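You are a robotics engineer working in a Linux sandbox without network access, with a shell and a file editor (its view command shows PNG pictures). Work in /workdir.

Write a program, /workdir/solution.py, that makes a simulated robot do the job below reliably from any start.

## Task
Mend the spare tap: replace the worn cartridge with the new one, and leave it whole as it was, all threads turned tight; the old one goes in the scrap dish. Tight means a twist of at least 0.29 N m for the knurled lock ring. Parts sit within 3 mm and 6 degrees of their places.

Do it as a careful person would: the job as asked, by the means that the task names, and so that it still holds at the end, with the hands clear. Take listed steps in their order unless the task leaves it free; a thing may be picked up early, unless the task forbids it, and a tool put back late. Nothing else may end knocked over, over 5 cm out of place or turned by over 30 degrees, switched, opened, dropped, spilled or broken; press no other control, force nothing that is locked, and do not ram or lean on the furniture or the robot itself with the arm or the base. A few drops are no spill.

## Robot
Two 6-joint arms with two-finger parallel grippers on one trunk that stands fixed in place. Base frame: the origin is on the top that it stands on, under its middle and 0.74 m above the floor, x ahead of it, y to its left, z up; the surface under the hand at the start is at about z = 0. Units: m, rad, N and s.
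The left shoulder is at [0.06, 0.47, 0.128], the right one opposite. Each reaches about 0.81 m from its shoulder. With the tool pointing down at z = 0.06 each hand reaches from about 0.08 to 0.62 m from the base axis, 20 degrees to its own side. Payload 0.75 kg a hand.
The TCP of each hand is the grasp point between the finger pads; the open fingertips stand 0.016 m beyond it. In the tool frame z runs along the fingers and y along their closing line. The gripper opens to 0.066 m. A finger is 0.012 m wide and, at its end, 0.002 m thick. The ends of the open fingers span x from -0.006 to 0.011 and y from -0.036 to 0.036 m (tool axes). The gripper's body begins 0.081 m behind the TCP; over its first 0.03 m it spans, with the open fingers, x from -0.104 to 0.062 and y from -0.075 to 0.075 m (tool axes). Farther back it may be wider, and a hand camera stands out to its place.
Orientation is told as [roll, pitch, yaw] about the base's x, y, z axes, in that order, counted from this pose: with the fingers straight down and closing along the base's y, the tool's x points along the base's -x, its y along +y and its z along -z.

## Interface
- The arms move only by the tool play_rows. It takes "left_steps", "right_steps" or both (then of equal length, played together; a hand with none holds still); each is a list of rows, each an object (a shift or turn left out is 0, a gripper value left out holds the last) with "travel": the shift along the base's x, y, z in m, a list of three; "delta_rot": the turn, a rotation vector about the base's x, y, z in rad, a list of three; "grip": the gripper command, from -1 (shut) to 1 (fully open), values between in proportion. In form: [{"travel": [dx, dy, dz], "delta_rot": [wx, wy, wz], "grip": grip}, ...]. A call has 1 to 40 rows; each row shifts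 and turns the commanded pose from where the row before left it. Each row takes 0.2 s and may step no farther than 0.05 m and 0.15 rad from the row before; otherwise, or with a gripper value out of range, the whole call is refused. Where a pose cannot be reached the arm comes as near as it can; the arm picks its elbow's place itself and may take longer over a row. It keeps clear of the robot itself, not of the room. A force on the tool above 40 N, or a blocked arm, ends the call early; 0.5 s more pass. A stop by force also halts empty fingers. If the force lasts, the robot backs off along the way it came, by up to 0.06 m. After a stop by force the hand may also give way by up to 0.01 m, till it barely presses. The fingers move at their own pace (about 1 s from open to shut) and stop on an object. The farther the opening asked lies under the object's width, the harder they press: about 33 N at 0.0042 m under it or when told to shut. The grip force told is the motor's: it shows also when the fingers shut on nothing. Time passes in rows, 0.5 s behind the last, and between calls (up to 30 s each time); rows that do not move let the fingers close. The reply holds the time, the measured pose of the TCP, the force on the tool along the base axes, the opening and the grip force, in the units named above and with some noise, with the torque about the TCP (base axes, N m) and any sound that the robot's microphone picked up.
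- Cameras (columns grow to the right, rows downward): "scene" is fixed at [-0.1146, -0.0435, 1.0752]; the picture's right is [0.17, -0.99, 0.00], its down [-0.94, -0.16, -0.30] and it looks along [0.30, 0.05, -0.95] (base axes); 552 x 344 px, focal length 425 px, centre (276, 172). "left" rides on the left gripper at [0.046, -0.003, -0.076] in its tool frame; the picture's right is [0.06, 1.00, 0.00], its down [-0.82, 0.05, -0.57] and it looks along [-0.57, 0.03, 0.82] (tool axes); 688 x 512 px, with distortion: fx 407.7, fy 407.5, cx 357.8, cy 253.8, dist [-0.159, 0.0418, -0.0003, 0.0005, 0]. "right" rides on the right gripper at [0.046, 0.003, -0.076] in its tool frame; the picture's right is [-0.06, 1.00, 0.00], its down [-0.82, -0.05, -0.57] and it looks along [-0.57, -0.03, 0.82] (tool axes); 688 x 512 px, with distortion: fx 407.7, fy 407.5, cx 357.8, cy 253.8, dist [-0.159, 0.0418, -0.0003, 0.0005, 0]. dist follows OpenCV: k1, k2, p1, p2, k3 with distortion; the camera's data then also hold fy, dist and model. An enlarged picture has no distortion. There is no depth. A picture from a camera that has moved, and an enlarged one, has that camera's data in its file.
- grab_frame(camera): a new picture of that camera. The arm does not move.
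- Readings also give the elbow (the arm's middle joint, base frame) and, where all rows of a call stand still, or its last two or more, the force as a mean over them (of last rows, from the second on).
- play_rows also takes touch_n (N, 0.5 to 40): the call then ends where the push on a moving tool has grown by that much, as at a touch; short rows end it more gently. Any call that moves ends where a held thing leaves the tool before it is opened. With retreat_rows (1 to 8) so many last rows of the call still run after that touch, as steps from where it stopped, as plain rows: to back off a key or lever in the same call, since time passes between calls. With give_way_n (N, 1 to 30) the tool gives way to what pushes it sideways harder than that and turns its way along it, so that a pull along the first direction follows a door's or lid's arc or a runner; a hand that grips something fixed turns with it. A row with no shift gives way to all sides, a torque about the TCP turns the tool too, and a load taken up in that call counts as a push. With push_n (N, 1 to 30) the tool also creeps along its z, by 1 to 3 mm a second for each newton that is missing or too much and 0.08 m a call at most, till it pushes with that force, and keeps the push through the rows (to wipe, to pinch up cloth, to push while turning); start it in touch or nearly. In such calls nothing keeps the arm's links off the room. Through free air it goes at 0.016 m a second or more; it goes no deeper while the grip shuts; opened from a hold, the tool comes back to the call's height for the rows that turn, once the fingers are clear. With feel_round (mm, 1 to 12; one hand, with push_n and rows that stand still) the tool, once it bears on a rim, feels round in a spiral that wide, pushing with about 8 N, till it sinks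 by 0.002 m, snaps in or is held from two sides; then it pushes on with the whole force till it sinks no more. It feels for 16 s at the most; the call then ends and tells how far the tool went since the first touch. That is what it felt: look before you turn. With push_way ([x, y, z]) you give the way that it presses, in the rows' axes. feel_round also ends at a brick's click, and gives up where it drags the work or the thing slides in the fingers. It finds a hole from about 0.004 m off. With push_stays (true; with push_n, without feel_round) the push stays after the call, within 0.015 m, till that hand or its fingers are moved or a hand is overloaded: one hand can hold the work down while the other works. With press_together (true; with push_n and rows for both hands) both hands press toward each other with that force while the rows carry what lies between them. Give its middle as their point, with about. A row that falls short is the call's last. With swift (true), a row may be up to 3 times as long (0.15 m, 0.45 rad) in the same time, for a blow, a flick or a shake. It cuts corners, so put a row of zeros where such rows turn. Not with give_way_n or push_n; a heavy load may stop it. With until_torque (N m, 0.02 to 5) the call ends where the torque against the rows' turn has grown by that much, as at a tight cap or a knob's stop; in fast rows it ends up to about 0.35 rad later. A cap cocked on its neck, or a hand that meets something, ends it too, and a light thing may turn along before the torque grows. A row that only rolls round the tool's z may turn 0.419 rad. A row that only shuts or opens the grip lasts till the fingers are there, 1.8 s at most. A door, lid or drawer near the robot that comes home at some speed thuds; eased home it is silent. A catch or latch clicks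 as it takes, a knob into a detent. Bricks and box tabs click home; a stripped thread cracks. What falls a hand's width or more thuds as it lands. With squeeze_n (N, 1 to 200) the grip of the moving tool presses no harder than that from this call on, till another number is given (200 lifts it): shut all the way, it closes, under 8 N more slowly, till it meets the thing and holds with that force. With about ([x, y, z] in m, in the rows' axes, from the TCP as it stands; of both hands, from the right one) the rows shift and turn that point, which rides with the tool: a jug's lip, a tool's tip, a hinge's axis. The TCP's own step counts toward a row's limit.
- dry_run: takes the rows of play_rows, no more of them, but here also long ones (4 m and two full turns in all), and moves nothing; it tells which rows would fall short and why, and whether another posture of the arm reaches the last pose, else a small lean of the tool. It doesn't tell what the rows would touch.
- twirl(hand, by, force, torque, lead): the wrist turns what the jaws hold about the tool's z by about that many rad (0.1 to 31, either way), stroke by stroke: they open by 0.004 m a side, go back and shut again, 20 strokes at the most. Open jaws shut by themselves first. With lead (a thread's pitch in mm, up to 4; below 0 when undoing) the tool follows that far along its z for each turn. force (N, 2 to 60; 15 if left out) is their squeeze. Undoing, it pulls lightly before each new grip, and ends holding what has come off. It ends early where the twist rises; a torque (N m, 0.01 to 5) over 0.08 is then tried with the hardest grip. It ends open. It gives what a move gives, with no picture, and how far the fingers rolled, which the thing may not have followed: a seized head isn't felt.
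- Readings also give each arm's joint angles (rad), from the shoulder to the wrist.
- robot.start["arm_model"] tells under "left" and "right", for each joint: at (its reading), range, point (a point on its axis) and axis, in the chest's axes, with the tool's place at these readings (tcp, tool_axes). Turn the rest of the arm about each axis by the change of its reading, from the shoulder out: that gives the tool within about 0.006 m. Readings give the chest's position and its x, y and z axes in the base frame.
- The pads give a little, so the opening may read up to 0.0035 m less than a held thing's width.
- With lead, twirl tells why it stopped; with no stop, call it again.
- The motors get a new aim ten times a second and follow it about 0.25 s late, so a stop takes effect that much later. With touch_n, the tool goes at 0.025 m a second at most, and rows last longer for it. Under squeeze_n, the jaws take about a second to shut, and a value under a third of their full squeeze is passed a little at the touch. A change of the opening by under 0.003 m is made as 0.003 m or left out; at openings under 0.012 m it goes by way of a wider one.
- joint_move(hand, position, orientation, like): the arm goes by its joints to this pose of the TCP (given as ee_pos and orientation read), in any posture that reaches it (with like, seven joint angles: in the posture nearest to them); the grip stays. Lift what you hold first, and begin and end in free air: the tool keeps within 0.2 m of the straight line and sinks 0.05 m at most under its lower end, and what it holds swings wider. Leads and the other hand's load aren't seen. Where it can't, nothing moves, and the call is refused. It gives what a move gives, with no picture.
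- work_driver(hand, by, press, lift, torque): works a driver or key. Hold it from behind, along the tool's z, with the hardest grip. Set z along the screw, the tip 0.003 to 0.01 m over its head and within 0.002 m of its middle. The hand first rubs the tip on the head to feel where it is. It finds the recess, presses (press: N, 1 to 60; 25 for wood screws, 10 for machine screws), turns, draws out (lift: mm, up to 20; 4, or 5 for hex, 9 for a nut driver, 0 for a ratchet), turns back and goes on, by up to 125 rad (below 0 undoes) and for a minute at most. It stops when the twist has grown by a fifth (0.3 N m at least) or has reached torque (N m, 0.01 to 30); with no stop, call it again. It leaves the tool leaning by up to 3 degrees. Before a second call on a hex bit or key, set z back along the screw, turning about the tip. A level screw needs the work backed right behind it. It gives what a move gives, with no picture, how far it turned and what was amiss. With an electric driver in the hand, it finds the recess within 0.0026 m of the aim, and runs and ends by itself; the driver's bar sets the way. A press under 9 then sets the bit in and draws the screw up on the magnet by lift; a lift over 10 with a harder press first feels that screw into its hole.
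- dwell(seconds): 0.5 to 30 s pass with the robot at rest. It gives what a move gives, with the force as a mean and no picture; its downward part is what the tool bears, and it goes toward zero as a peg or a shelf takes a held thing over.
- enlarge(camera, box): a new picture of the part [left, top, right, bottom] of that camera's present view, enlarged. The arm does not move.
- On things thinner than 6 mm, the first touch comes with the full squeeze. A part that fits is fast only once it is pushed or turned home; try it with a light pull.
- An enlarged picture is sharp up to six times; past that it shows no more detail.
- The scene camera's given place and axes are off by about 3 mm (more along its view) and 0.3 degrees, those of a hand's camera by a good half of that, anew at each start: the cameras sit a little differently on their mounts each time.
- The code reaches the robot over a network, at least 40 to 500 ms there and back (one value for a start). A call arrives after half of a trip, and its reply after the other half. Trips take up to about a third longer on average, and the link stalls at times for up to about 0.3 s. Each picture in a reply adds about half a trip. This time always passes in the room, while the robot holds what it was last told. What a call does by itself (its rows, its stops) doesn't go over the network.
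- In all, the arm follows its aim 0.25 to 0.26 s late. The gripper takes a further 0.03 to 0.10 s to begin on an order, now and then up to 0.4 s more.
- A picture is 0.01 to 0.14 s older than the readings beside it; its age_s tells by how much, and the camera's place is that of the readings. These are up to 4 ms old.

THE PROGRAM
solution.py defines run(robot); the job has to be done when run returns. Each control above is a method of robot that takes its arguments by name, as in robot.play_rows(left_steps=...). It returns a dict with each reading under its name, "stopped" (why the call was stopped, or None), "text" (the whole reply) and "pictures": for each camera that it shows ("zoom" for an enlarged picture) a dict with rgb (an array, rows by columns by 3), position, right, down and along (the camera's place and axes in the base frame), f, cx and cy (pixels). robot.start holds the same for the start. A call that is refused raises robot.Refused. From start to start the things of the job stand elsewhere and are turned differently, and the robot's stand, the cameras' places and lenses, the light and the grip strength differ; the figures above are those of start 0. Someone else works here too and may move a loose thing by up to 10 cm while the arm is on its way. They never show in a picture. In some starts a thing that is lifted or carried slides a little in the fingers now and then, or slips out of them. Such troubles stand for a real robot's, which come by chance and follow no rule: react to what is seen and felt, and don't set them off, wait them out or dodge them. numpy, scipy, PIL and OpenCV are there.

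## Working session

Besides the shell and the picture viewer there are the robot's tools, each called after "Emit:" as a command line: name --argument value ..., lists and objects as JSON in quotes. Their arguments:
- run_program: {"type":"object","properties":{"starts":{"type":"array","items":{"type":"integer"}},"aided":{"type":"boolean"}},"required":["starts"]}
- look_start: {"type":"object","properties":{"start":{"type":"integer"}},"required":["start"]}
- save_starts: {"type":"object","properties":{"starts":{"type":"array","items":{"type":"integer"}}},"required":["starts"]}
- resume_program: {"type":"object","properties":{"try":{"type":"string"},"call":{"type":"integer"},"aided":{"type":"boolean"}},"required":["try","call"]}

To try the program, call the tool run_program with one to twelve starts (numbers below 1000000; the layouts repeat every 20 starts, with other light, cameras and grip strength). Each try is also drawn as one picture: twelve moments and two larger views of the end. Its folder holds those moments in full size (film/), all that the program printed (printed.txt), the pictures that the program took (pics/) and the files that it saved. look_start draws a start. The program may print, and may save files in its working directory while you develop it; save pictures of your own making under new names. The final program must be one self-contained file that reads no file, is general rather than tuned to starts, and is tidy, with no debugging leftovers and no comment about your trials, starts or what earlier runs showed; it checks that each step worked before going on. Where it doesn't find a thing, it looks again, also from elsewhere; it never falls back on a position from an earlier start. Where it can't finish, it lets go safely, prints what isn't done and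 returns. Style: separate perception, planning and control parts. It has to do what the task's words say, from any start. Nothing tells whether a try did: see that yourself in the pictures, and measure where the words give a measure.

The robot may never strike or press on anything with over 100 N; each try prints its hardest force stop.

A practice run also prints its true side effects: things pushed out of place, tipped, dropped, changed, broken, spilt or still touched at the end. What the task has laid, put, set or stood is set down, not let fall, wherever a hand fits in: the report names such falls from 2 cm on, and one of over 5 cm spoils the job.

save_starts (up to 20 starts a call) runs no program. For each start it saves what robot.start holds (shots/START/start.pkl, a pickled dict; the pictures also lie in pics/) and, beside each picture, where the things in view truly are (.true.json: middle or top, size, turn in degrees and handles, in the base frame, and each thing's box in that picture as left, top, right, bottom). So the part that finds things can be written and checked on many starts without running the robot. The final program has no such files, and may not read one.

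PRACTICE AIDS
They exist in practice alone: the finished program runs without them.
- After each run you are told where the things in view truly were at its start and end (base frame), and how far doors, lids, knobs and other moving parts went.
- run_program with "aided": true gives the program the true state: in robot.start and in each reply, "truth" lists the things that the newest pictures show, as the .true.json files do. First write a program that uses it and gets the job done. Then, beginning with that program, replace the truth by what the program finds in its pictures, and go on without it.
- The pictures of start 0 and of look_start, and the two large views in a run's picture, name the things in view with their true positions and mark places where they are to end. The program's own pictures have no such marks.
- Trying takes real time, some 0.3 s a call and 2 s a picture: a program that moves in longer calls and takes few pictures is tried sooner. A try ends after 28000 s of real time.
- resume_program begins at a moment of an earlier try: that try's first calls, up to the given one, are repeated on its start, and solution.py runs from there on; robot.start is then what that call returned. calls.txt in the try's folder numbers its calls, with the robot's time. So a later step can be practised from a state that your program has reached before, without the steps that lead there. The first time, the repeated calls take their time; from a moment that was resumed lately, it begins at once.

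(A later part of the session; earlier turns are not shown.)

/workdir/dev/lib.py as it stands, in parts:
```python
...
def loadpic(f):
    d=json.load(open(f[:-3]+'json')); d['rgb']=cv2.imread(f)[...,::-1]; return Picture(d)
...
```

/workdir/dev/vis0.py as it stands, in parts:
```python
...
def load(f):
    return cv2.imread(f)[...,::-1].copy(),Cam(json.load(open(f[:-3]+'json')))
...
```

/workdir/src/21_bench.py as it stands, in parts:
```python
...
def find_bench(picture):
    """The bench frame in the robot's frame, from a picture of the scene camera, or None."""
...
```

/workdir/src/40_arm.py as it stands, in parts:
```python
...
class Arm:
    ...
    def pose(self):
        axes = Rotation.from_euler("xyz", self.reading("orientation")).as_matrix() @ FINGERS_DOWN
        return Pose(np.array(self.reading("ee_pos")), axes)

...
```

```bash
cd /workdir; cat src/35_plan.py src/40_arm.py src/41_hand.py
```

```text
# =============================================================================
# Planning
# =============================================================================

@dataclass(frozen=True, eq=False)
class Part:
    """A thing of the job and how it is handled."""
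    name: str
    shape: Shape
    seat: float = 0.0       # the height of its foot in the tap
    entry: float = 0.0      # the height of its foot at which it may first catch on the tap
    hold: float = 0.0       # how far over its foot the TCP takes it
    width: float = 0.0      # what the gripper reads on it
    opening: float = 0.0    # with which the fingers come down over it
    facing: float = 0.0     # the tool's yaw against its own
    squeeze: float = 200    # N; a hard grip on the thrust ring would pinch the cartridge too

    def __repr__(self):
        return self.name


HANDLE = Part("handle", HANDLE_SHAPE, *mm(152, 170, 22, 43, 66), facing=-20 * DEG)
DOME = Part("cover dome", DOME_SHAPE, *mm(109, 139, 36, 56.2, 66))
LIMIT = Part("heat limit ring", LIMIT_SHAPE, *mm(134, 150, 17.5, 30, 48))
LOCK = Part("lock ring", LOCK_SHAPE, *mm(113, 136, 20, 49.5, 66))
WASHER = Part("thrust ring", WASHER_SHAPE, *mm(126, 150, 15.5, 36, 52), squeeze=12)
WORN = Part("worn cartridge", WORN_SHAPE, *mm(91, 126, 73, 9, 40), facing=np.pi / 2)
NEW = Part("new cartridge", NEW_SHAPE, *mm(91, 126, 73, 9, 40), facing=np.pi / 2)
DISH = Part("scrap dish", DISH_SHAPE)

# What covers the cartridge, from the top down, and where each part waits meanwhile.
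RESTS = {HANDLE: mm(-15, 165, 9), DOME: mm(-35, 235, 9), LIMIT: mm(45, 215, 18),
         LOCK: mm(-45, 303, 9), WASHER: mm(45, 285, 18)}
SNAPS = {DOME: 36 * MM, HANDLE: 14 * MM}    # the opening with which the fingertips press them home

DISH_FLOOR = 4 * MM
THREAD_PITCH, THREAD_LENGTH = 2 * MM, 6 * MM
STROKE_FROM, STROKE = -145 * DEG, 225 * DEG
SLOW_ROLL = 0.1    # rad a row
FREE, SEATED = 0.16, 0.23    # N m as read: a little and well over what the free thread takes
TIGHT = 0.42       # N m as read: 0.29, the wrist's own friction and a margin
TAP_ZONE = 135 * MM
CLEARANCE = 9 * MM


def on_tap(place):
    return place.p[2] > 60 * MM


def free_level(place, places):
    """The height over which nothing stands in the strip of the bench that place lies in."""
    def strip(y):
        return np.sign(y) * (abs(y) > TAP_ZONE + MM)

    tops = [pose.p[2] + part.shape.height for part, pose in places.items() if strip(pose.p[1]) == strip(place[1])]
    return max(tops + [40 * MM if strip(place[1]) else 121 * MM]) + CLEARANCE


def route(hand, goal, hang, places):
    """Waypoints to goal that keep what hangs under the TCP above all on the way."""
    start = hand.pose
    run = goal.p[1] - start.p[1] + 1e-9
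    borders = sorted(share for y in (-TAP_ZONE, TAP_ZONE) if 0 < (share := (y - start.p[1]) / run) < 1)
    waypoints = [start]
    for share in [0.0] + borders + [1.0]:
        pose = hand.between(start, goal, share)
        pose = pose.raised_to(max(pose.p[2], free_level(pose.p, places) + hang))
        if min(np.linalg.norm(pose.p - other.p) for other in (waypoints[-1], goal)) > 4 * MM:
            waypoints.append(pose)
    return waypoints[1:] + [goal]


def grasp_of(hand, part, place):
    """The tool's pose for taking a part that stands at place."""
    yaw = hand.facing
    if part.shape.period:
        yaw += wrap(place.yaw + part.facing - yaw, part.shape.period)
    return tool_pose(place.p + part.hold * UP, yaw)


def release_of(hand, part, hold, target):
    """The tool's pose that brings a part, held at hold in the tool's frame, to target."""
    spin = wrap((target @ hold.inverse()).yaw - hand.facing)
    if part.shape.period:
        spin -= wrap(spin, part.shape.period)
    return target.turned(-spin) @ hold.inverse()


def is_at(part, place, target, loose):
    """Whether a part is at its target, or up to loose above it."""
    miss = place.p - target.p
    miss[2] -= np.clip(miss[2], 0, loose)
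    turned = wrap(place.yaw - target.yaw, part.shape.period) if part.shape.period else 0.0
    return np.linalg.norm(miss) < 3.5 * MM and abs(turned) < 6 * DEG


def lookouts(hand):
    """Poses from which a hand's camera sees its side of the bench, and then the rest."""
    spots = [(20, 325, 190), (0, 220, 210), (110, 400, 170), (0, 110, 215)]
    return [tool_pose(mm(x, hand.sign * y, z), hand.facing) for x, y, z in spots]


# =============================================================================
# Control
# =============================================================================

JOINTS = [0, 1, 3, 4, 5, 6]
STIFFNESS = np.array([150.0, 300.0, 300.0, 40.0, 70.0, 20.0])    # N m / rad
SWING_LIMIT = 1.338    # past this angle of the first joint the arm meets the robot's body


class Chain:
    """An arm's kinematics as the robot reckons them."""

    def __init__(self, start, side):
        model = start["arm_model"][side]
        chest = Pose(np.array(start["chest position"]), np.array(start["chest axes"], float).T)
        self.at = np.array(model["at"])[JOINTS]
        self.limits = np.array(model["range"])[JOINTS]
        self.points = chest.apply(np.array(model["point"])[JOINTS])
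        self.axes = unit(np.array(model["axis"])[JOINTS] @ chest.R.T)
        u, _, vt = np.linalg.svd(np.array(model["tool_axes"]).T)
        self.tool = chest @ Pose(np.array(model["tcp"]), u @ vt)

    def forward(self, q):
        """The tool's pose and its Jacobian."""
        link, points, axes = Pose(np.zeros(3), np.eye(3)), [], []
        for point, axis, angle in zip(self.points, self.axes, q - self.at):
            points.append(link.apply(point))
            axes.append(link.R @ axis)
            rotation = turn(axis * angle)
            link = link @ Pose(point - rotation @ point, rotation)
        pose = link @ self.tool
        return pose, np.hstack([np.cross(axes, pose.p - np.array(points)), axes]).T


def levers(q):
    """How far the upper arm and the forearm each reach out level."""
    return 0.3 * np.sin(q[1]) + 0.06 * np.cos(q[1]), 0.3 * np.sin(q[1] + q[2])


class Link:
    """The calls to the robot, its latest readings and the sounds that it has heard."""

    def __init__(self, robot):
        self.robot = robot
        self.state = dict(robot.start)
        self.sounds = ""

    def call(self, name, **arguments):
        reply = getattr(self.robot, name)(**arguments)
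        self.state.update(reply)
        self.sounds += f" {reply.get('heard') or ''}"
        return reply

    def picture(self, camera):
        return Picture(self.call("grab_frame", camera=camera)["pictures"][camera])


class Arm:
    """Moves one arm along paths of joint readings, making up for sag and friction joint by joint."""

    def __init__(self, link, side):
        self.link, self.side = link, side
        self.chain = Chain(link.state, side)
        self.aim = self.pose
        self.bias = np.zeros(6)
        self.stopped = self.adrift = False

    def reading(self, name):
        return self.link.state[f"{self.side}_{name}"]

    @property
    def pose(self):
        axes = Rotation.from_euler("xyz", self.reading("orientation")).as_matrix() @ FINGERS_DOWN
        return Pose(np.array(self.reading("ee_pos")), axes)

    @property
    def q(self):
        """The joint angles, sharpened by the finer reading of the tool's place."""
        q = np.array(self.reading("joint angles"))[JOINTS]
        pose, jacobian = self.chain.forward(q)
        weights = np.array([5.0, 5.0, 5.0, 1.0, 1.0, 1.0])
        system = np.vstack([jacobian * weights[:, None], np.eye(6)])
        return q + np.linalg.lstsq(system, np.r_[pose.twist_to(self.pose) * weights, np.zeros(6)], rcond=None)[0]

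    @property
    def opening(self):
        return self.reading("gripper_width")

    @property
    def twist(self):
        """The torque on the tool about the upright, counter-clockwise from above."""
        return self.reading("ft_torque")[2]

    def lead(self, q, way):
        """How far the aim must lie beyond q for joints that move in the given ways (-1 to 1)."""
        upper, fore = levers(q)
        sag = np.array([0, -0.062 * upper - 0.045 * fore, -0.028 * fore, 0, 0, 0])
        friction = np.array([0.002, 0.005 + 0.03 * (upper + fore), 0.0075, 0.003, 0.0043, 0.002])
        return sag + friction * way + self.bias

    def rows_through(self, aims):
        """The rows that send the motors through the given joint aims."""
        rows = []
        for q in aims:
            pose = self.chain.forward(np.r_[min(q[0], SWING_LIMIT), q[1:]])[0]
            twist = self.aim.twist_to(pose)
            stride = 0.049 if q[0] < SWING_LIMIT - 0.007 else 0.013
            parts = int(max(np.linalg.norm(twist[:3]) / stride, np.linalg.norm(twist[3:]) / 0.149)) + 1
            rows += parts * [{"travel": list(twist[:3] / parts), "delta_rot": list(twist[3:] / parts)}]
            self.aim = pose
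        return rows

    def grip_rows(self, opening):
        """The rows that take all strain off the arm and then work the fingers."""
        if opening is None or abs(opening - self.opening) < 2 * MM:
            return []
        q = self.q
        return self.rows_through([q + self.lead(q, 0)]) + [{"grip": 2 * opening / FULL_OPENING - 1}]

    def play(self, rows, **options):
        for first in range(0, len(rows), 40):
            reply = self.link.call("play_rows", **{f"{self.side}_steps": rows[first:first + 40]}, **options)
            self.stopped = bool(reply["stopped"]) or "out of reach" in reply["text"]
            if self.stopped:
                self.aim, self.adrift = self.chain.forward(self.q + self.lead(self.q, 0))[0], True
                break

    def jump(self, pose):
        """Goes by the joints through free air to a pose of the robot's frame."""
        angles = Rotation.from_matrix(pose.R @ FINGERS_DOWN).as_euler("xyz")
        self.link.call("joint_move", hand=self.side, position=list(pose.p), orientation=list(angles),
                       like=self.reading("joint angles"))
        self.aim, self.adrift = pose, False

    def regain_aim(self):
        """After a stop the commanded pose is known only roughly; in free air this sets it anew."""
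        if self.adrift:
            q = self.q + self.lead(self.q, 0)
            self.jump(self.chain.forward(np.r_[min(q[0], SWING_LIMIT), q[1:]])[0])

    def shut(self, squeeze):
        self.play(self.grip_rows(0.0), squeeze_n=squeeze)

    def follow(self, path, opening=None, free=True, push=None, **options):
        """Sets the opening and goes along a path. In free air it learns its bias; push is a force to end with."""
        previous, way, aims = self.q, np.zeros(6), []
        for q in path:
            change = q - previous
            way = np.clip(way * (way * change > 0) + change / 0.002, -1, 1)
            if not aims:
                aims.append(previous + self.lead(previous, way))
            aims.append(q + self.lead(q, way))
            previous = q
        if push is None:
            aims += [aims[-1], previous + self.lead(previous, 0)]
        else:
            torques = self.chain.forward(previous)[1][:3].T @ push
            pressing = previous + self.lead(previous, np.clip(torques / 0.5, -1, 1)) + torques / STIFFNESS
            aims += list(np.linspace(aims[-1], pressing, int(np.linalg.norm(push) / 4) + 2)[1:]) + [pressing]
        self.play(self.grip_rows(opening) + self.rows_through(aims), **options)
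        if free and not self.adrift:
            miss = previous - self.q
            self.bias += np.where(abs(miss) > 0.008, 0.8, 0.4) * miss * abs(way)

    def roll(self, angle, step=0.4, opening=None, **options):
        """Sets the opening and turns the wrist alone, counter-clockwise from above."""
        rows = self.grip_rows(opening)
        count, axis = int(abs(angle) / step) + 1, -self.aim.R[:, 2]
        self.aim = self.aim.moved(np.r_[np.zeros(3), axis * angle])
        self.play(rows + count * [{"delta_rot": list(axis * angle / count)}], **options)


def eased(length, speed, last):
    """The shares of a way at which rows end, so that they shrink from speed to last."""
    shares, done = [], 0.0
    while done < length or not shares:
        done = min(length, done + min(speed, max(0.55 * (length - done), last)))
        shares.append(done / length if length else 1.0)
    return shares


class Hand:
    """An arm with its camera, worked in true poses of the bench frame."""

    def __init__(self, arm, bench):
        self.arm = arm
        self.calibration = Calibration(arm.chain, bench)
        self.sign = 1 if arm.side == "left" else -1
        self.facing = -self.sign * np.pi / 2    # the yaw at which its camera looks at the tap
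        self.mount = None
        self.fitted = False

    @property
    def pose(self):
        return self.calibration.true_pose(self.arm.q)

    def unwound(self, pose):
        """A pose's yaw, counted from the middle of the wrist's range."""
        return wrap(pose.yaw + self.sign * 65 * DEG)

    def between(self, start, goal, share):
        turning = self.unwound(goal) - self.unwound(start)
        return start.moved(start.twist_to(goal.turned(-turning)) * share).turned(turning * share)

    def path(self, goals, speed):
        """Joint readings along straight lines through the goals, slowing at each; None if out of reach."""
        start, q, path = self.pose, self.arm.q, []
        for goal in goals:
            turning = abs(self.unwound(goal) - self.unwound(start)) + abs(goal.tilt - start.tilt)
            length = max(np.linalg.norm(goal.p - start.p), turning * max(speed / 0.14, 0.08))
            for share in eased(length, speed, 1.2 * MM if goal is goals[-1] else 8 * MM):
                q = self.calibration.joints_for(self.between(start, goal, share), q)
                if q is None:
                    return None
                path.append(q)
            start = goal
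        return path

    def reaches(self, *goals):
        return self.path(goals, 0.1) is not None

    def move(self, *goals, speed=35 * MM, **options):
        """Goes through the goals at speed, which is the way of one row."""
        path = self.path(goals, speed)
        if path is None:
            raise Failure(f"the {self.arm.side} arm cannot reach a pose")
        self.arm.follow(path, **options)
        if self.arm.stopped:
            raise Setback(f"the {self.arm.side} hand was stopped on its way")

    def settle(self, goal, within=1.2 * MM):
        """Goes to goal through free air and corrects till the tool is there."""
        for _ in range(3):
            error = self.pose.twist_to(goal)
            if np.linalg.norm(error[:3] * [1, 1, 0.6]) < within and np.linalg.norm(error[3:]) < 1.5 * DEG:
                return
            self.move(goal, speed=10 * MM)

    def lower(self, goal):
        """Goes straight down to goal in short steps, wriggling past what catches; tells whether it got there."""
        give = (self.arm.chain.forward(self.arm.q)[1][2] ** 2 / STIFFNESS).sum()
        step, wriggles = np.clip(12 * give, 5 * MM, 10 * MM), list(mm(1.5, 3))
        while True:
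            aim = goal.raised_to(max(goal.p[2], self.pose.p[2] - step))
            self.move(aim, speed=4 * MM, free=False)
            if self.pose.p[2] < aim.p[2] + 3 * MM:
                if aim.p[2] <= goal.p[2]:
                    return True
            elif wriggles:
                aim = goal.raised_to(self.pose.p[2] - 3 * MM)
                self.move(*map(aim.shifted, Edges.circle(wriggles.pop(0), 0, 8).points), aim, free=False)
            else:
                return False

    def look(self, things):
        """Takes a picture, brings the calibration up to date, and gives the picture at its true pose."""
        picture = self.arm.link.picture(self.arm.side)
        mount = self.arm.pose.inverse() @ picture.pose
        if self.mount is None and self.arm.opening > FULL_OPENING - 2 * MM:
            self.mount = fit_mount(picture.at(mount), self.arm.opening)
        mount = self.mount or mount
        picture.mask = finger_mask(picture.at(mount), self.arm.opening)
        self.fitted = self.calibration.update(picture, self.arm.q, mount, things)
        return picture.at(self.pose @ mount)
```

```bash
cd /workdir; cat src/50_job.py
```

```text
class Worker:
    """Finds, takes, carries and fits parts, and keeps track of where they are."""

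    def __init__(self, link, left, right):
        self.link, self.left, self.right = link, left, right
        self.places = {part: upright(part.seat * UP) for part in (*RESTS, WORN)}
        self.stand = upright((0, 0, 0))
        self.seats = {}      # each part's place in the stand's frame, as it was seen before it came off
        self.carried = {}    # for each hand, a part and its pose in the tool's frame
        self.fast = set()    # the parts that were snapped home or turned tight

    # ---- looking

    def things(self, but=None):
        """The shapes and poses of what may hide something."""
        known = list(self.places.items()) + [(part, hand.pose @ hold) for hand, (part, hold) in self.carried.items()]
        return [(part.shape, pose) for part, pose in known if part is not but]

    def look(self, hand):
        """A hand's picture; what sits on the tap follows the stand to where that is seen."""
        picture = hand.look(self.things())
        shift, self.stand = hand.calibration.stand @ self.stand.inverse(), hand.calibration.stand
        self.places = {part: shift @ place if on_tap(place) else place for part, place in self.places.items()}
        return picture

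    def spot(self, part, picture):
        """Looks for a part where it should be, and else in all the picture; tells whether it was found."""
        others, sighting = self.things(but=part), Sighting(None, 0.0, 0)
        if part in self.places:
            sighting = find_near(picture, part.shape, self.places.pop(part), others)
        if sighting.share < 0.55:
            sighting = find_anywhere(picture, part.shape, others)
        if sighting.share >= 0.55:
            self.places[part] = upright(sighting.pose.p, sighting.pose.yaw)
        return part in self.places

    def search(self, hand, part):
        for pose in lookouts(hand):
            if hand.reaches(pose):
                self.travel(hand, pose)
                if self.spot(part, self.look(hand)):
                    return
        raise Failure(f"the {part} is not to be found")

    def approach(self, hand, part):
        """Brings the open hand over a part, and gives the grasp that its picture from there asks for."""
        for _ in range(6):
            if part not in self.places:
                self.search(hand, part)
            grasp = grasp_of(hand, part, self.places[part])
            hover = grasp.raised_to(free_level(grasp.p, self.places) + FINGER_REACH)
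            away = np.linalg.norm(hand.pose.twist_to(hover) * [1, 1, 0.2, 0, 0, 0.03])
            if max(away, abs(hand.arm.opening - part.opening)) > 5 * MM:
                self.travel(hand, hover, opening=part.opening)
            if self.spot(part, self.look(hand)):
                grasp = grasp_of(hand, part, self.places[part])
                if np.linalg.norm(hand.pose.twist_to(grasp) * [1, 1, 0, 0, 0, 0.03]) < 6 * MM:
                    return grasp
        raise Failure(f"the {part} does not stay where it is seen")

    def check_width(self, hand, part):
        if abs(hand.arm.opening - part.width) > 4 * MM:
            self.carried.pop(hand, None)
            raise Setback(f"the {part} is not in the fingers")

    def update_hold(self, hand, picture):
        part, hold = self.carried[hand]
        sighting = find_held(picture, part.shape, hand.pose, hold, self.things(but=part))
        if sighting.share >= 0.5:
            slide = hold.twist_to(hand.pose.inverse() @ sighting.pose)
            within_noise = np.linalg.norm(slide[:3]) < 2.5 * MM and np.linalg.norm(slide[3:5]) < 3 * DEG
            self.carried[hand] = part, hold.moved(slide * (0.5 if within_noise else 1.0))

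    # ---- moving

    def hang(self, hand):
        """How far the fingers, or what they carry, reach under the TCP."""
        return max(FINGER_REACH, self.carried[hand][1].p[2] if hand in self.carried else 0.0)

    def travel(self, hand, goal, **options):
        hand.move(*route(hand, goal, self.hang(hand), self.places), **options)
        if hand in self.carried:
            self.check_width(hand, self.carried[hand][0])

    def rise(self, hand, along=None, **options):
        """Goes straight up into free air, from where it is or along the upright through a pose."""
        pose = along or hand.pose
        height = max(hand.pose.p[2], free_level(pose.p, self.places) + self.hang(hand))
        hand.move(pose.raised_to(height), speed=10 * MM, **options)
        hand.arm.regain_aim()

    def back_off(self, hand):
        opening = None if hand in self.carried else min(hand.arm.opening + 18 * MM, FULL_OPENING)
        with contextlib.suppress(Setback):
            self.rise(hand, opening=opening, free=False)

    def come_down(self, hand, part, grasp):
        """Puts the open fingers round a part."""
        hand.settle(grasp.raised_to(hand.pose.p[2]), within=2 * MM)
        hand.move(grasp, speed=8 * MM, opening=part.opening)
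        if hand.pose.p[2] > grasp.p[2] + 3 * MM:
            raise Setback(f"the fingers do not get round the {part}")
        hand.settle(grasp)

    def pull(self, hand, forces):
        """Pulls straight up, harder and harder; tells whether the hand came up."""
        start = hand.pose
        for force in forces:
            hand.move(start.shifted(4 * MM * UP), speed=4 * MM, free=False, push=force * UP)
            if hand.pose.p[2] > start.p[2] + 2.5 * MM:
                return True
        return False

    def pick(self, hand, part, grasp):
        seated = part.seat and abs(self.places[part].p[2] - part.seat) < 3.5 * MM
        self.fast.discard(part)
        if seated:
            self.seats.setdefault(part, hand.calibration.stand.inverse() @ self.places[part])
        if seated and part is LOCK:
            self.unscrew(hand, grasp)
        else:
            self.come_down(hand, part, grasp)
            hand.arm.shut(part.squeeze)
        hold = hand.pose.inverse() @ self.places.pop(part)
        self.carried[hand] = part, Pose(hold.p * [1, 0, 1], hold.R)
        self.check_width(hand, part)
        if seated and not self.pull(hand, (0, 6, 11, 16, 21)):
            self.places[part] = hand.pose @ self.carried.pop(hand)[1]
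            raise Setback(f"the {part} does not come off")
        self.rise(hand, along=tool_pose(grasp.p, hand.pose.yaw), free=False)
        self.check_width(hand, part)

    def put(self, hand, part, target_of):
        """Sets the carried part down at the pose that target_of gives for the latest picture."""
        target = target_of(None)
        for attempt in range(5):
            release = release_of(hand, part, self.carried[hand][1], target)
            hover = release.shifted((free_level(target.p, self.places) - target.p[2]) * UP)
            if attempt and np.linalg.norm(hand.pose.twist_to(hover) * [1, 1, 0.3, 0.05, 0.05, 0.05]) < 5 * MM:
                break
            self.travel(hand, hover)
            picture = self.look(hand)
            self.update_hold(hand, picture)
            target = target_of(picture)
        in_tap = on_tap(target)
        entry = release.shifted((part.entry - target.p[2] if in_tap else 12 * MM) * UP)
        hand.settle(hover, within=2 * MM)
        hand.move(entry, speed=8 * MM)
        self.check_width(hand, part)
        hand.settle(entry, within=0.7 * MM if in_tap else 1.2 * MM)
        self.link.sounds = ""
        down = hand.lower(release.shifted(-MM * UP))
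        self.check_width(hand, part)
        if not down:
            raise Setback(f"the {part} does not go down")
        if in_tap and part is not LOCK:
            hand.move(release.shifted(-MM * UP), free=False, push=-5 * UP)
        self.listen(part)
        del self.carried[hand]
        self.places[part] = target
        self.rise(hand, opening=part.opening)

    def transfer(self, hand, part, target_of, arrived):
        """Tells whether a part is seen to have arrived; if not, it is taken to its target."""
        if hand not in self.carried:
            grasp = self.approach(hand, part)
            if arrived(self.places[part]):
                return True
            self.pick(hand, part, grasp)
        self.put(hand, part, target_of)
        return False

    # ---- fastening

    def unscrew(self, hand, grasp):
        """Undoes the lock ring stroke by stroke, and ends holding it."""
        start = tool_pose(grasp.p, STROKE_FROM)
        hand.move(start.raised_to(hand.pose.p[2]))
        self.come_down(hand, LOCK, start)
        for stroke in range(1, 11):
            hand.arm.shut(LOCK.squeeze)
            self.check_width(hand, LOCK)
            if stroke == 1:
                self.break_loose(hand)
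            else:
                hand.arm.roll(STROKE)
            gap = stroke * STROKE / (2 * np.pi) * THREAD_PITCH
            if gap > THREAD_LENGTH and self.pull(hand, (0,)):
                self.places[LOCK] = upright(hand.pose.p - LOCK.hold * UP)
                return
            hand.arm.roll(-STROKE, opening=LOCK.opening)
            hand.settle(start.shifted(min(gap, THREAD_LENGTH) * UP))
        raise Failure("the lock ring does not come off its thread")

    @staticmethod
    def break_loose(hand):
        """The first stroke, which begins slowly and is given up if the ring does not yield."""
        hand.arm.roll(STROKE / 4, SLOW_ROLL)
        if hand.arm.twist < -SEATED:
            raise Setback("the lock ring does not turn")
        hand.arm.roll(STROKE * 3 / 4)

    def screw(self, hand):
        """Turns the lock ring down its thread till it seats, and tightens it."""
        seated = tool_pose(self.places[LOCK].p, STROKE_FROM + STROKE).raised_to(LOCK.seat + LOCK.hold)
        gap = np.clip(self.places[LOCK].p[2] - LOCK.seat, 0, THREAD_LENGTH)
        hand.move(seated.raised_to(hand.pose.p[2]))
        self.come_down(hand, LOCK, seated.shifted(gap * UP))
        for _ in range(8):
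            hand.arm.shut(LOCK.squeeze)
            self.check_width(hand, LOCK)
            if self.run_down(hand):
                self.tighten(hand)
                break
            gap = max(gap - STROKE / (2 * np.pi) * THREAD_PITCH, 0)
            hand.arm.roll(STROKE, opening=LOCK.opening)
            hand.settle(seated.shifted(gap * UP))
        self.places[LOCK] = upright(seated.p + (gap - LOCK.hold) * UP)
        self.rise(hand, opening=LOCK.opening)

    @staticmethod
    def run_down(hand):
        """One stroke down the thread, in pieces; tells whether it met the seat."""
        for piece, share in enumerate((0.04, 0.24, 0.24, 0.24, 0.24)):
            hand.arm.roll(-STROKE * share, SLOW_ROLL, **{"until_torque": SEATED} if piece else {})
            if hand.arm.stopped or hand.arm.twist > SEATED:
                return True
        return False

    def tighten(self, hand):
        """Turns on by small steps; the fingers may slide over the knurl before they bite."""
        twists = []
        for _ in range(24):
            hand.arm.roll(-1.5 * DEG)
            twists.append(hand.arm.twist)
            if twists[-1] >= TIGHT + 0.08 or (len(twists) >= 4 and max(twists[-3:]) < FREE):
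                break
        if max(twists[-12:]) >= TIGHT and twists[-1] >= FREE:
            self.fast.add(LOCK)

    def snap(self, hand, part):
        """Presses on a part's top with the fingertips till it is heard to snap home."""
        place = self.places[part]
        top = part.seat + part.shape.solids[:, 2].max() + FINGER_REACH
        touch = tool_pose(np.r_[place.p[:2], top], hand.pose.yaw)
        hand.move(touch.shifted(6 * MM * UP), speed=8 * MM, opening=SNAPS[part])
        hand.settle(touch.shifted(6 * MM * UP))
        for force in (16, 21, 26):
            hand.move(touch, speed=4 * MM, free=False, push=-force * UP)
            if self.listen(part):
                break
        hand.move(touch.shifted(6 * MM * UP), speed=4 * MM, free=False)
        self.rise(hand)

    def listen(self, part):
        """Notes and tells whether a part has snapped home since the sounds were cleared."""
        if "snap" in self.link.sounds:
            self.fast.add(part)
        return part in self.fast


class Job(Worker):
    """The steps of the repair. Each tells whether it is seen to be done, and else works toward that."""

    def take_off(self, hand, part):
        rest = upright(RESTS[part])
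        return self.transfer(hand, part, lambda picture: rest, lambda place: place.p[1] > TAP_ZONE)

    def scrap(self, hand, part):
        def in_dish(picture):
            if picture is not None:
                self.spot(DISH, picture)
            if DISH not in self.places:
                self.search(hand, DISH)
            return upright(self.places[DISH].p + DISH_FLOOR * UP)

        return self.transfer(hand, part, in_dish, lambda place: np.linalg.norm(place.p - in_dish(None).p) < 28 * MM)

    def fit(self, hand, part):
        def seat(above):
            seen = self.seats[WORN if part is NEW else part]
            return hand.calibration.stand @ upright(np.r_[seen.p[:2], part.seat + above], seen.yaw)

        loose = THREAD_LENGTH if part is LOCK and part not in self.fast else 0.0
        if not self.transfer(hand, part, lambda picture: seat(loose), lambda place: is_at(part, place, seat(0), loose)):
            return False
        if part in self.fast or part not in (LOCK, *SNAPS):
            return True
        if part is LOCK:
            self.screw(hand)
        else:
            self.snap(hand, part)
        return False

    def get_ready(self, hand, *parts):
        """Calibrates a hand from the end of the board inward, and looks out for parts on the way."""
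        for pose in lookouts(hand)[:2]:
            self.travel(hand, pose)
            picture = self.look(hand)
            for part in parts:
                if part not in self.places:
                    self.spot(part, picture)
        return hand.fitted

    def stand_by(self, hand):
        self.travel(hand, lookouts(hand)[0])
        return True

    def steps(self):
        """What is to be done, each with its method, its hand and its parts."""
        return [("find the tap", self.get_ready, self.left),
                *((f"take off the {part}", self.take_off, self.left, part) for part in RESTS),
                ("find the new cartridge and the dish", self.get_ready, self.right, NEW, DISH),
                ("put the worn cartridge in the scrap dish", self.scrap, self.right, WORN),
                ("fit the new cartridge", self.fit, self.right, NEW),
                ("take the right hand away", self.stand_by, self.right),
                *((f"put back the {part}", self.fit, self.left, part) for part in reversed(RESTS)),
                ("take the left hand away", self.stand_by, self.left)]

    def do(self, step, hand, *parts):
        for _ in range(8):
            try:
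                if step(hand, *parts):
                    return
            except Setback as setback:
                print(f"Trying again: {setback}.")
                self.back_off(hand)
        raise Failure("it went wrong again and again")


def find_hands(link):
    """Finds the bench with the scene camera, if need be with the arms out of its way."""
    arms = Arm(link, "left"), Arm(link, "right")
    bench = find_bench(Picture(link.state["pictures"]["scene"]))
    for x, y in ((0.3, 0.47), (0.24, 0.3), (0.16, 0.4)):
        if bench is None:
            for arm, sign in zip(arms, (1, -1)):
                arm.jump(tool_pose((x, sign * y, 0.3), 0.0))
            bench = find_bench(link.picture("scene"))
    if bench is None:
        raise Failure("the tap's board is not to be seen")
    hands = [Hand(arm, bench) for arm in arms]
    for hand in hands:
        ready = bench @ lookouts(hand)[0].raised_to(0.24)
        hand.arm.jump(tool_pose(ready.p, ready.yaw))
    return hands
```

```bash
cd /workdir; cat dev/harness.py dev/lib.py dev/mk.sh dev/full.py dev/res.sh dev/sm.py dev/lg.py dev/ed.py; ls runs | tail -20; ls shots/1 shots/1/pics; nproc; free -g
```

```text
# ---- development only
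import pickle, os, time
np.set_printoptions(precision=1,suppress=True,linewidth=200)
TN={'handle':'tap handle','cover dome':'cover dome','heat limit ring':'heat limit ring','lock ring':'knurled lock ring','thrust ring':'thrust ring','worn cartridge':'worn cartridge','new cartridge':'new cartridge','scrap dish':'scrap dish'}
S6=np.r_[[1000]*3,[57.3]*3]
class Spy:
    def __init__(s,robot,n0=0):
        s.robot=robot; s.start=robot.start; s.log=[]; s.n=n0; s.truth={}; s.fresh=set(); s.t=0
        s.take(robot.start)
    def take(s,r):
        if r.get('pictures'): s.fresh=set()
        for t in r.get('truth',[]):
            if 'size' in t and 'centre' in t:
                o=s.truth.get(t['name']); s.truth[t['name']]=t; s.fresh.add(t['name'])
                if o and t['name'] in('tap stand','tap parts board','scrap dish','tap leaflet','washing basket') and (np.linalg.norm(np.subtract(o['centre'],t['centre']))>0.0015 or o['yaw']!=t['yaw']): print('  MOVED',s.n,t['name'],np.subtract(t['centre'],o['centre'])*1000,t['yaw']-o['yaw'])
    def __getattr__(s,name):
        f=getattr(s.robot,name)
        if name=='Refused': return f
        def g(**kw):
            r=f(**kw); s.n+=1; s.t=r.get('t',s.t)
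            d={k:v for k,v in r.items() if k!='pictures'}
            d['pictures']={c:{k:v for k,v in p.items() if k!='rgb'} for c,p in r.get('pictures',{}).items()}
            s.log.append((s.n,name,kw,d)); s.take(r)
            if r.get('stopped'): print('  !',s.n,r['stopped'][:150])
            if r.get('heard'): print('  ~',s.n,r['heard'])
            for k in r:
                if 'short' in k or 'reach' in k or 'leant' in k: print('  SHORT',s.n,k,str(r[k])[:200])
            return r
        return g
def P(pose): return f"{pose.p*1000} yaw {np.degrees(pose.yaw):.1f} tilt {np.degrees(pose.R[:2,2])}"
def show(h,tag=''):
    a=h.arm; print('   ',SPY.n,tag,P(h.pose),'F',np.round(a.reading('wrist_force')),'T',a.twist,'w %.1f'%(a.opening*1000),a.reading('finger_force'))
def truth_of(part):
    t=SPY.truth.get(TN[part.name])
    if t is None or t['name'] not in SPY.fresh: return None,0
    c=np.array(t['centre'])-ORIGIN; yaw=np.radians(t['yaw']+90)
    if part is HANDLE: return upright([c[0]+0.033*np.cos(yaw),c[1]+0.033*np.sin(yaw),c[2]-0.0158],yaw),t['tilt']
    return upright([c[0],c[1],c[2]-t['size'][2]/2],yaw),t['tilt']
def versus(part,pose):
    t,tilt=truth_of(part)
    if t is None: return ''
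    if pose is None: return f'TRUE {P(t)[:-12]} tilt {tilt}'
    d=t.twist_to(pose)*S6
    return f"err {d[:3]}"+(f" {np.degrees(wrap(pose.yaw-t.yaw,part.shape.period)):.1f}" if part.shape.period else f" (yaw {np.degrees(t.yaw):.0f})")+(f' truetilt {tilt}' if tilt>1 else '')
def around(owner,name):
    def deco(fn):
        if owner is None: old=globals()[name]; globals()[name]=lambda *a,**k: fn(old,*a,**k)
        else: old=getattr(owner,name); setattr(owner,name,lambda *a,**k: fn(old,*a,**k))
    return deco
BYSHAPE={p.shape:p for p in (HANDLE,DOME,LIMIT,LOCK,WASHER,WORN,NEW,DISH)}
LAST={}
@around(None,'fit_camera')
def _(f,*a):
    r=f(*a); LAST['fit']=r; return r
@around(Hand,'look')
def _(f,h,things):
    pre=h.pose; pic=f(h,things); r=LAST['fit']; d=pre.twist_to(h.pose)*S6; LAST['pic']=pic; LAST['mount']=(flat(h.mount),h.arm.opening,h.arm.side)
    print(f"  look {SPY.n} {h.arm.side[0]} at {np.round(h.pose.p*1000).astype(int)} {'' if h.fitted else 'NOFIT '}{r.inliers} {r.share:.2f} inn {d[:3]} st {h.calibration.state[18:]*[1000,1000,57]}"+('' if h.mount else ' NOMOUNT')); return pic
def _finder(name):
    @around(None,name)
    def _(f,picture,shape,*a):
        t0=time.process_time(); s=f(picture,shape,*a); p=BYSHAPE[shape]; extra=''
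        if name=='find_held' and s.pose is not None: extra=f" slide {a[1].twist_to(a[0].inverse()@s.pose)*S6}"
        print(f"    {name[5:]} {p} {s.share:.2f} {s.inliers} {'' if s.pose is None else s.pose.p*1000} {versus(p,s.pose)}{extra}"+(f' {time.process_time()-t0:.0f}s' if time.process_time()-t0>1 else '')); LAST['s']=s
        if HOOK: HOOK(name,picture,shape,a,s)
        CASES.append(dict(n=SPY.n,kind=name,part=p.name,cam=(picture.pose.p,picture.pose.R),mount=LAST.get('mount'),args=flat(a),found=flat(s.pose),share=s.share,inliers=s.inliers,truth=SPY.truth.get(TN[p.name]) if TN[p.name] in SPY.fresh else None,origin=ORIGIN))
        return s
HOOK=None; CASES=[]
def flat(a):
    if isinstance(a,Pose): return ('pose',a.p,a.R)
    if isinstance(a,Shape): return ('shape',BYSHAPE[a].name)
    if isinstance(a,(list,tuple)): return [flat(x) for x in a]
    return a
for _n in ('find_near','find_anywhere','find_held'): _finder(_n)
@around(Hand,'lower')
def _(f,h,goal):
    n=SPY.n; r=f(h,goal); print(f"    lower {r} calls {n}-{SPY.n} miss {goal.twist_to(h.pose)*S6} F {np.round(h.arm.reading('wrist_force'))}"); return r
@around(Worker,'pull')
def _(f,w,h,forces):
    n=SPY.n; r=f(w,h,forces); print(f"    pull {r} x{SPY.n-n} w {h.arm.opening*1000:.1f} grip {h.arm.reading('finger_force')}"); return r
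@around(Arm,'roll')
def _(f,a,angle,*b,**k):
    q=a.q[5]; f(a,angle,*b,**k)
    if k.get('opening') is None: print(f" [{SPY.n}: {np.degrees(a.q[5]-q):.0f} T{a.twist} w{a.opening*1000:.1f}]",end='')
    else: print()
@around(Arm,'follow')
def _(f,a,path,**k):
    f(a,path,**k)
    if k.get('push') is not None and k['push'][2]<-10: print(f"    push {SPY.n} {k['push'][2]} F {np.round(a.reading('wrist_force'))} miss {(a.pose.p-a.chain.forward(path[-1])[0].p)*1000}")
class _Pk(pickle.Pickler):
    def persistent_id(s,o):
        if isinstance(o,Spy): return 'spy'
        if isinstance(o,Part): return 'p:'+o.name
        if isinstance(o,type) and globals().get(o.__name__) is o and o.__module__==Pose.__module__: return 'c:'+o.__name__
class _Un(pickle.Unpickler):
    def persistent_load(s,i): return SPY if i=='spy' else globals()[i[2:]] if i[0]=='c' else {p.name:p for p in BYSHAPE.values()}[i[2:]]
def checkpoint(obj,name):
    obj.link.state['pictures']={}
    with open(f'cp_{name}.pkl','wb') as f: _Pk(f).dump((SPY.n,obj,ORIGIN,SPY.truth))
def restore(path):
    global ORIGIN
    SPY.n,obj,ORIGIN,SPY.truth=_Un(open(path,'rb')).load()
    obj.__dict__.setdefault('fast',set()); obj.__dict__.setdefault('stand',obj.left.calibration.stand)
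    for h in (obj.left,obj.right): h.arm.__dict__.setdefault('adrift',False)
    return obj
def do_steps(job,first=0,last=99):
    for i,(name,*step) in enumerate(job.steps()):
        if first<=i<last:
            if SAVE: checkpoint(job,i)
            print(f'== {i} {name} (call {SPY.n}, t {SPY.t:.0f})'); job.do(*step)
    print(f'== DONE (call {SPY.n}, t {SPY.t:.0f})')
    for k in TN.values():
        t=SPY.truth.get(k)
        if t: print('   end',k,(np.array(t['centre'])-ORIGIN)*1000,t['yaw'],t['tilt'],np.array(t['foot_top_z'])*1000)
SAVE=True
def begin(robot):
    global SPY,ORIGIN
    SPY=Spy(robot); ORIGIN=np.zeros(3)
    if 'cover dome' in SPY.truth: ORIGIN=np.array(SPY.truth['cover dome']['centre'])*[1,1,0]
    elif 'tap handle' in SPY.truth: ORIGIN=np.array(SPY.truth['tap handle']['centre'])*[1,1,0]+[0.033,0,0]
    return SPY
def run(robot):
    import sys,traceback; sys.stdout=open('notes.txt','w',buffering=1)
    begin(robot); pickle.dump({k:v for k,v in robot.start.items() if k!='pictures'},open('start.pkl','wb'))
    try: main(SPY)
    except Exception: print(traceback.format_exc())
    finally: pickle.dump(SPY.log,open('log.pkl','wb')); pickle.dump(CASES,open('cases.pkl','wb'))
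import glob,json,pickle,os,sys,time
for _f in sorted(glob.glob('/workdir/src/[0-8]*.py')): exec(compile(open(_f).read(),_f,'exec'))
np.set_printoptions(precision=2,suppress=True,linewidth=200)
def loadpic(f):
    d=json.load(open(f[:-3]+'json')); d['rgb']=cv2.imread(f)[...,::-1]; return Picture(d)
def bgr(p): return np.ascontiguousarray(np.clip(p.rgb,0,255).astype(np.uint8)[...,::-1])
def draw(im,uv,col=(0,255,0),r=1):
    for u in np.reshape(uv,(-1,2)):
        if np.isfinite(u).all() and abs(u).max()<4000: cv2.circle(im,(int(u[0]*8+.5),int(u[1]*8+.5)),int(r*8),col,-1,cv2.LINE_AA,3)
def sheet(ims,cols,f='/workdir/pics/z1.png',scale=1):
    ims=[cv2.resize(i,None,fx=scale,fy=scale,interpolation=cv2.INTER_AREA if scale<1 else cv2.INTER_CUBIC) for i in ims]
    H=max(i.shape[0] for i in ims);W=max(i.shape[1] for i in ims)
    ims=[np.pad(i,((0,H-i.shape[0]),(0,W-i.shape[1]),(0,0))) for i in ims]
    while len(ims)%cols: ims.append(ims[0]*0)
    cv2.imwrite(f,np.vstack([np.hstack(ims[i:i+cols]) for i in range(0,len(ims),cols)]))
def loadk(f):
    rgb,p,R,foc,c,d,m,t=pickle.load(open(f,'rb'));pic=Picture.__new__(Picture)
    pic.rgb=rgb.astype(np.float32);pic.size=np.array(rgb.shape[1::-1]);pic.pose=Pose(p,R);pic.focal=foc;pic.centre=c;pic.dist=d;pic.mask=m;pic.truth=t;pic.kept={};return pic
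def rawpic(f):
    d=json.load(open(f[:-3]+'json')); d['rgb']=np.ascontiguousarray(cv2.imread(f)[...,::-1]); return d
class Replay:
    """feeds back the recorded replies"""
    class Refused(Exception): pass
    def __init__(s,run):
        s.dir=d=sorted(glob.glob('/workdir/runs/'+run+'*'))[0]; s.log=pickle.load(open(d+'/log.pkl','rb')); s.i=0
        if os.path.exists(d+'/start.pkl'): s.start=pickle.load(open(d+'/start.pkl','rb'))
        else: s.start=pickle.load(open('/workdir/shots/%d/start.pkl'%(int(d.split('start')[-1])%20),'rb'))
        s.start['pictures']={c:rawpic(d+f'/pics/000_{c}.png') for c in ('scene','left','right')}
        s.files=[f for f in sorted(glob.glob(d+'/pics/*.png')) if not os.path.basename(f).startswith('000')]; s.k=0
    def __getattr__(s,name):
        def g(**kw):
            n,nm,k0,rep=s.log[s.i]; s.i+=1
            if nm!=name: raise SystemExit(f'replay diverged at {n}: {nm} vs {name}')
            rep=dict(rep)
            if name in('grab_frame','enlarge'):
                c,=rep['pictures']; rep['pictures']={c:dict(rep['pictures'][c],rgb=rawpic(s.files[s.k])['rgb'])}; s.k+=1
            return rep
        return g
#!/bin/bash
cd /workdir; cat src/[0-8]*.py dev/harness.py dev/$1 > solution.py
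def main(robot):
    link=Link(robot); job=Job(link,*find_hands(link)); do_steps(job)
#!/bin/bash
# res.sh RUN STEP [LAST]
cd /workdir; d=$(ls -d runs/$1* | head -1)
echo "def main(robot):
    do_steps(restore('/workdir/$d/cp_$2.pkl'),$2,${3:-99})" > dev/_res.py; dev/mk.sh _res.py; echo $d; grep "^== $2 " $d/notes.txt
"""short summary of runs: only what is unusual"""
import sys,glob,re,os
for pat in sys.argv[1:]:
  for d in sorted(glob.glob('/workdir/runs/'+pat+'*')):
    print('#####',os.path.basename(d))
    step='';shown=True;tb=False
    for l in open(d+'/notes.txt'):
        l=l.rstrip(); odd=False
        if l.startswith('== DONE'): print(l); continue
        if l.startswith('=='): step=l; shown=False; continue
        if l.startswith('Traceback'): tb=True
        if tb:
            if not l.startswith(' '): print(l)
            elif 'File' in l: last=l; print(l.split(', ',1)[1],end='; ')
            continue
        if l.startswith('   end'): print(l[6:].split(' [')[0].split()[-1],l[l.index('['):].rsplit('[',1)[0],end='| '); continue
        m=re.search(r'(near|held|anywhere) ([a-z ]+?) (\d\.\d\d) (\d+) ',l)
        if m:
            e=re.search(r'err \[(.*?)\]',l); e=[float(x) for x in e.group(1).split()] if e else [0]
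            s=re.search(r'slide \[(.*?)\]',l); s=[float(x) for x in s.group(1).split()] if s else [0]
            odd=float(m.group(3))<0.55 or max(map(abs,e))>2.5 or 'truetilt' in l or max(map(abs,s))>3.5
        m=re.search(r'look \d+ . at \[.*?\] (NOFIT )?(\d+) (\d\.\d\d) inn \[(.*?)\]',l)
        if m: odd=odd or bool(m.group(1)) or 'NOMOUNT' in l or float(m.group(3))<0.65
        if re.search(r'MOVED|SHORT|Trying|False|Not |  ! (?!.*torque grew)|  ~ \d+ (?!pop|snap)',l): odd=True
        if odd:
            if not shown: print(step); shown=True
            print(l[:190])
    print()
import pickle,sys,glob,numpy as np
np.set_printoptions(precision=1,suppress=True,linewidth=220)
d=sorted(glob.glob('/workdir/runs/'+sys.argv[1]+'*'))[0]
a,b=int(sys.argv[2]),int(sys.argv[3]); side=sys.argv[4] if len(sys.argv)>4 else 'left'
for n,name,kw,r in pickle.load(open(d+'/log.pkl','rb')):
    if a<=n<=b and name not in('grab_frame','dry_run','enlarge'):
        rows=kw.get(side+'_steps',[])
        tr=sum((np.array(x.get('travel',[0,0,0])) for x in rows),np.zeros(3))*1000
        ro=sum((np.array(x.get('delta_rot',[0,0,0])) for x in rows),np.zeros(3))*57.3
        print(n,name[:4],len(rows),'d',tr,ro,'| p',np.array(r[side+'_ee_pos'])*1000,'q',np.delete(np.degrees(r[side+'_joint angles']),2),'F',np.array(r[side+'_wrist_force']),'w %.1f'%(r[side+'_gripper_width']*1000), {k:v for k,v in r.items() if k in('stopped','heard') and v})
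        if len(sys.argv)>5: print('     ',r['text'][:400])
def sub(f,a,b,n=1):
    f='/workdir/'+f; s=open(f).read(); assert s.count(a)>=1,(f,a); assert n!=1 or s.count(a)==1,('many',f,a); open(f,'w').write(s.replace(a,b))
018_start11
018_start14
018_start16
018_start18
018_start31
018_start34
019_start14
020_start14
021_start14
022_start14
023_start14
024_start14
025_start14
026_start14
027_start14
028_start14
029_start0
029_start1
029_start2
029_start3
shots/1:
pics
start.pkl

shots/1/pics:
000_left.json
000_left.png
000_left.true.json
000_right.json
000_right.png
000_right.true.json
000_scene.json
000_scene.png
000_scene.true.json
2
               total        used        free      shared  buff/cache   available
Mem:               3           0           3           0           0           3
Swap:              0           0           0
```

```bash
cd /workdir; cat > dev/b1.py <<'E'
exec(open('/workdir/dev/lib.py').read())
_rc=refine_camera
LOG=[]
def refine_camera(*a):
    r=_rc(*a); LOG.append((r.inliers,round(r.share,2))); return r
def tb(f):
    T=json.load(open(f[:-3]+'true.json')); T=T if isinstance(T,list) else T.get('things',T)
    return {t['name']:t for t in T}
for n in range(20):
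    f=f'shots/{n}/pics/000_scene.png'; p=loadpic(f); LOG.clear(); t0=time.time()
    b=find_bench(p); T=tb(f)
    d=T.get('cover dome') or T.get('tap handle')
    print(n,p.pose.p,None if b is None else (b.p*1000,round(np.degrees(b.yaw),1)),d and (d['name'],d['centre']),LOG,round(time.time()-t0,1))
E
python dev/b1.py
```

```text
0 [-0.11 -0.04  1.08] (array([225.81,  30.43,  -0.  ]), np.float64(-0.2)) ('cover dome', [0.223, 0.03, 0.129]) [(329, 0.92), (329, 0.92), (328, 0.91), (274, 0.82)] 1.1
1 [-0.17  0.45  0.66] None ('cover dome', [0.223, 0.03, 0.129]) [(75, 0.24), (69, 0.22), (70, 0.23), (78, 0.25)] 1.1
2 [-0.05  0.09  1.  ] (array([221.44,  32.55,  -0.  ]), np.float64(-0.0)) ('cover dome', [0.223, 0.03, 0.129]) [(272, 0.86), (272, 0.86), (272, 0.86), (215, 0.73)] 1.1
3 [-0.11 -0.08  1.04] (array([221.1 ,  28.53,  -0.  ]), np.float64(0.1)) ('cover dome', [0.223, 0.03, 0.129]) [(324, 0.9), (324, 0.9), (265, 0.79), (324, 0.9)] 1.2
4 [-0.13 -0.23  0.97] (array([222.84,  27.05,  -0.  ]), np.float64(-0.0)) ('cover dome', [0.223, 0.03, 0.129]) [(320, 0.91), (322, 0.92), (320, 0.91), (237, 0.74)] 1.1
5 [-0.06 -0.19  0.98] (array([225.71,  26.82,  -0.  ]), np.float64(0.0)) ('cover dome', [0.223, 0.03, 0.129]) [(315, 0.9), (315, 0.9), (315, 0.9), (251, 0.78)] 1.1
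6 [-0.19 -0.41  0.87] (array([226.85,  34.58,  -0.  ]), np.float64(0.2)) ('cover dome', [0.223, 0.03, 0.129]) [(296, 0.88), (295, 0.88), (229, 0.75), (295, 0.88)] 1.1
7 [-0.09 -0.16  0.99] (array([230.06,  25.81,  -0.  ]), np.float64(-0.0)) ('cover dome', [0.223, 0.03, 0.129]) [(323, 0.92), (323, 0.92), (323, 0.92), (252, 0.79)] 1.1
8 [-0.09 -0.04  0.99] (array([224.33,  29.09,  -0.  ]), np.float64(0.4)) ('cover dome', [0.223, 0.03, 0.129]) [(320, 0.89), (319, 0.89), (260, 0.78), (260, 0.78)] 1.2
9 [-0.16 -0.04  0.98] (array([223.66,  30.67,  -0.  ]), np.float64(-0.1)) ('cover dome', [0.223, 0.03, 0.129]) [(334, 0.93), (335, 0.93), (264, 0.8), (334, 0.93)] 1.2
10 [-0.1  -0.25  1.  ] (array([227.77,  35.75,  -0.  ]), np.float64(-0.1)) ('cover dome', [0.223, 0.03, 0.129]) [(313, 0.9), (313, 0.9), (313, 0.9), (230, 0.72)] 1.1
11 [-0.2  -0.08  1.12] (array([174.72, -14.31,   0.  ]), np.float64(0.1)) ('cover dome', [0.173, -0.02, 0.129]) [(308, 0.86), (308, 0.86), (308, 0.86), (245, 0.73)] 1.2
12 [-0.23 -0.61  0.71] (array([224.51,  31.27,   0.  ]), np.float64(-0.0)) ('cover dome', [0.223, 0.03, 0.129]) [(289, 0.85), (289, 0.85), (289, 0.85), (224, 0.73)] 1.2
13 [-0.13 -0.11  1.06] (array([213.1 ,  28.94,  -0.  ]), np.float64(0.3)) ('cover dome', [0.223, 0.03, 0.129]) [(333, 0.93), (333, 0.93), (270, 0.81), (333, 0.93)] 1.2
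14 [-0.17 -0.23  1.14] (array([173.88, -17.43,  -0.  ]), np.float64(0.2)) ('cover dome', [0.173, -0.02, 0.129]) [(322, 0.91), (322, 0.91), (322, 0.91), (261, 0.81)] 1.2
15 [-0.07  0.1   1.1 ] (array([224.09,  29.88,   0.  ]), np.float64(0.0)) ('cover dome', [0.223, 0.03, 0.129]) [(327, 0.91), (328, 0.91), (261, 0.77), (328, 0.92)] 1.2
16 [-0.18  0.03  1.16] (array([176.49, -25.63,   0.  ]), np.float64(-0.0)) ('cover dome', [0.173, -0.02, 0.129]) [(327, 0.91), (327, 0.91), (327, 0.91), (266, 0.79)] 1.2
17 [-0.45 -0.64  1.04] (array([231.31,  29.26,   0.  ]), np.float64(0.1)) ('cover dome', [0.223, 0.03, 0.129]) [(304, 0.88), (304, 0.88), (304, 0.88), (226, 0.73)] 1.1
18 [-0.13  0.35  1.08] (array([177.72, -14.48,  -0.  ]), np.float64(-0.1)) ('cover dome', [0.173, -0.02, 0.129]) [(247, 0.85), (247, 0.85), (247, 0.85), (172, 0.65)] 1.1
19 [-0.12 -0.53  0.83] (array([226.3 ,  24.33,  -0.  ]), np.float64(0.2)) ('cover dome', [0.223, 0.03, 0.129]) [(290, 0.84), (290, 0.84), (291, 0.85), (200, 0.64)] 1.2
```

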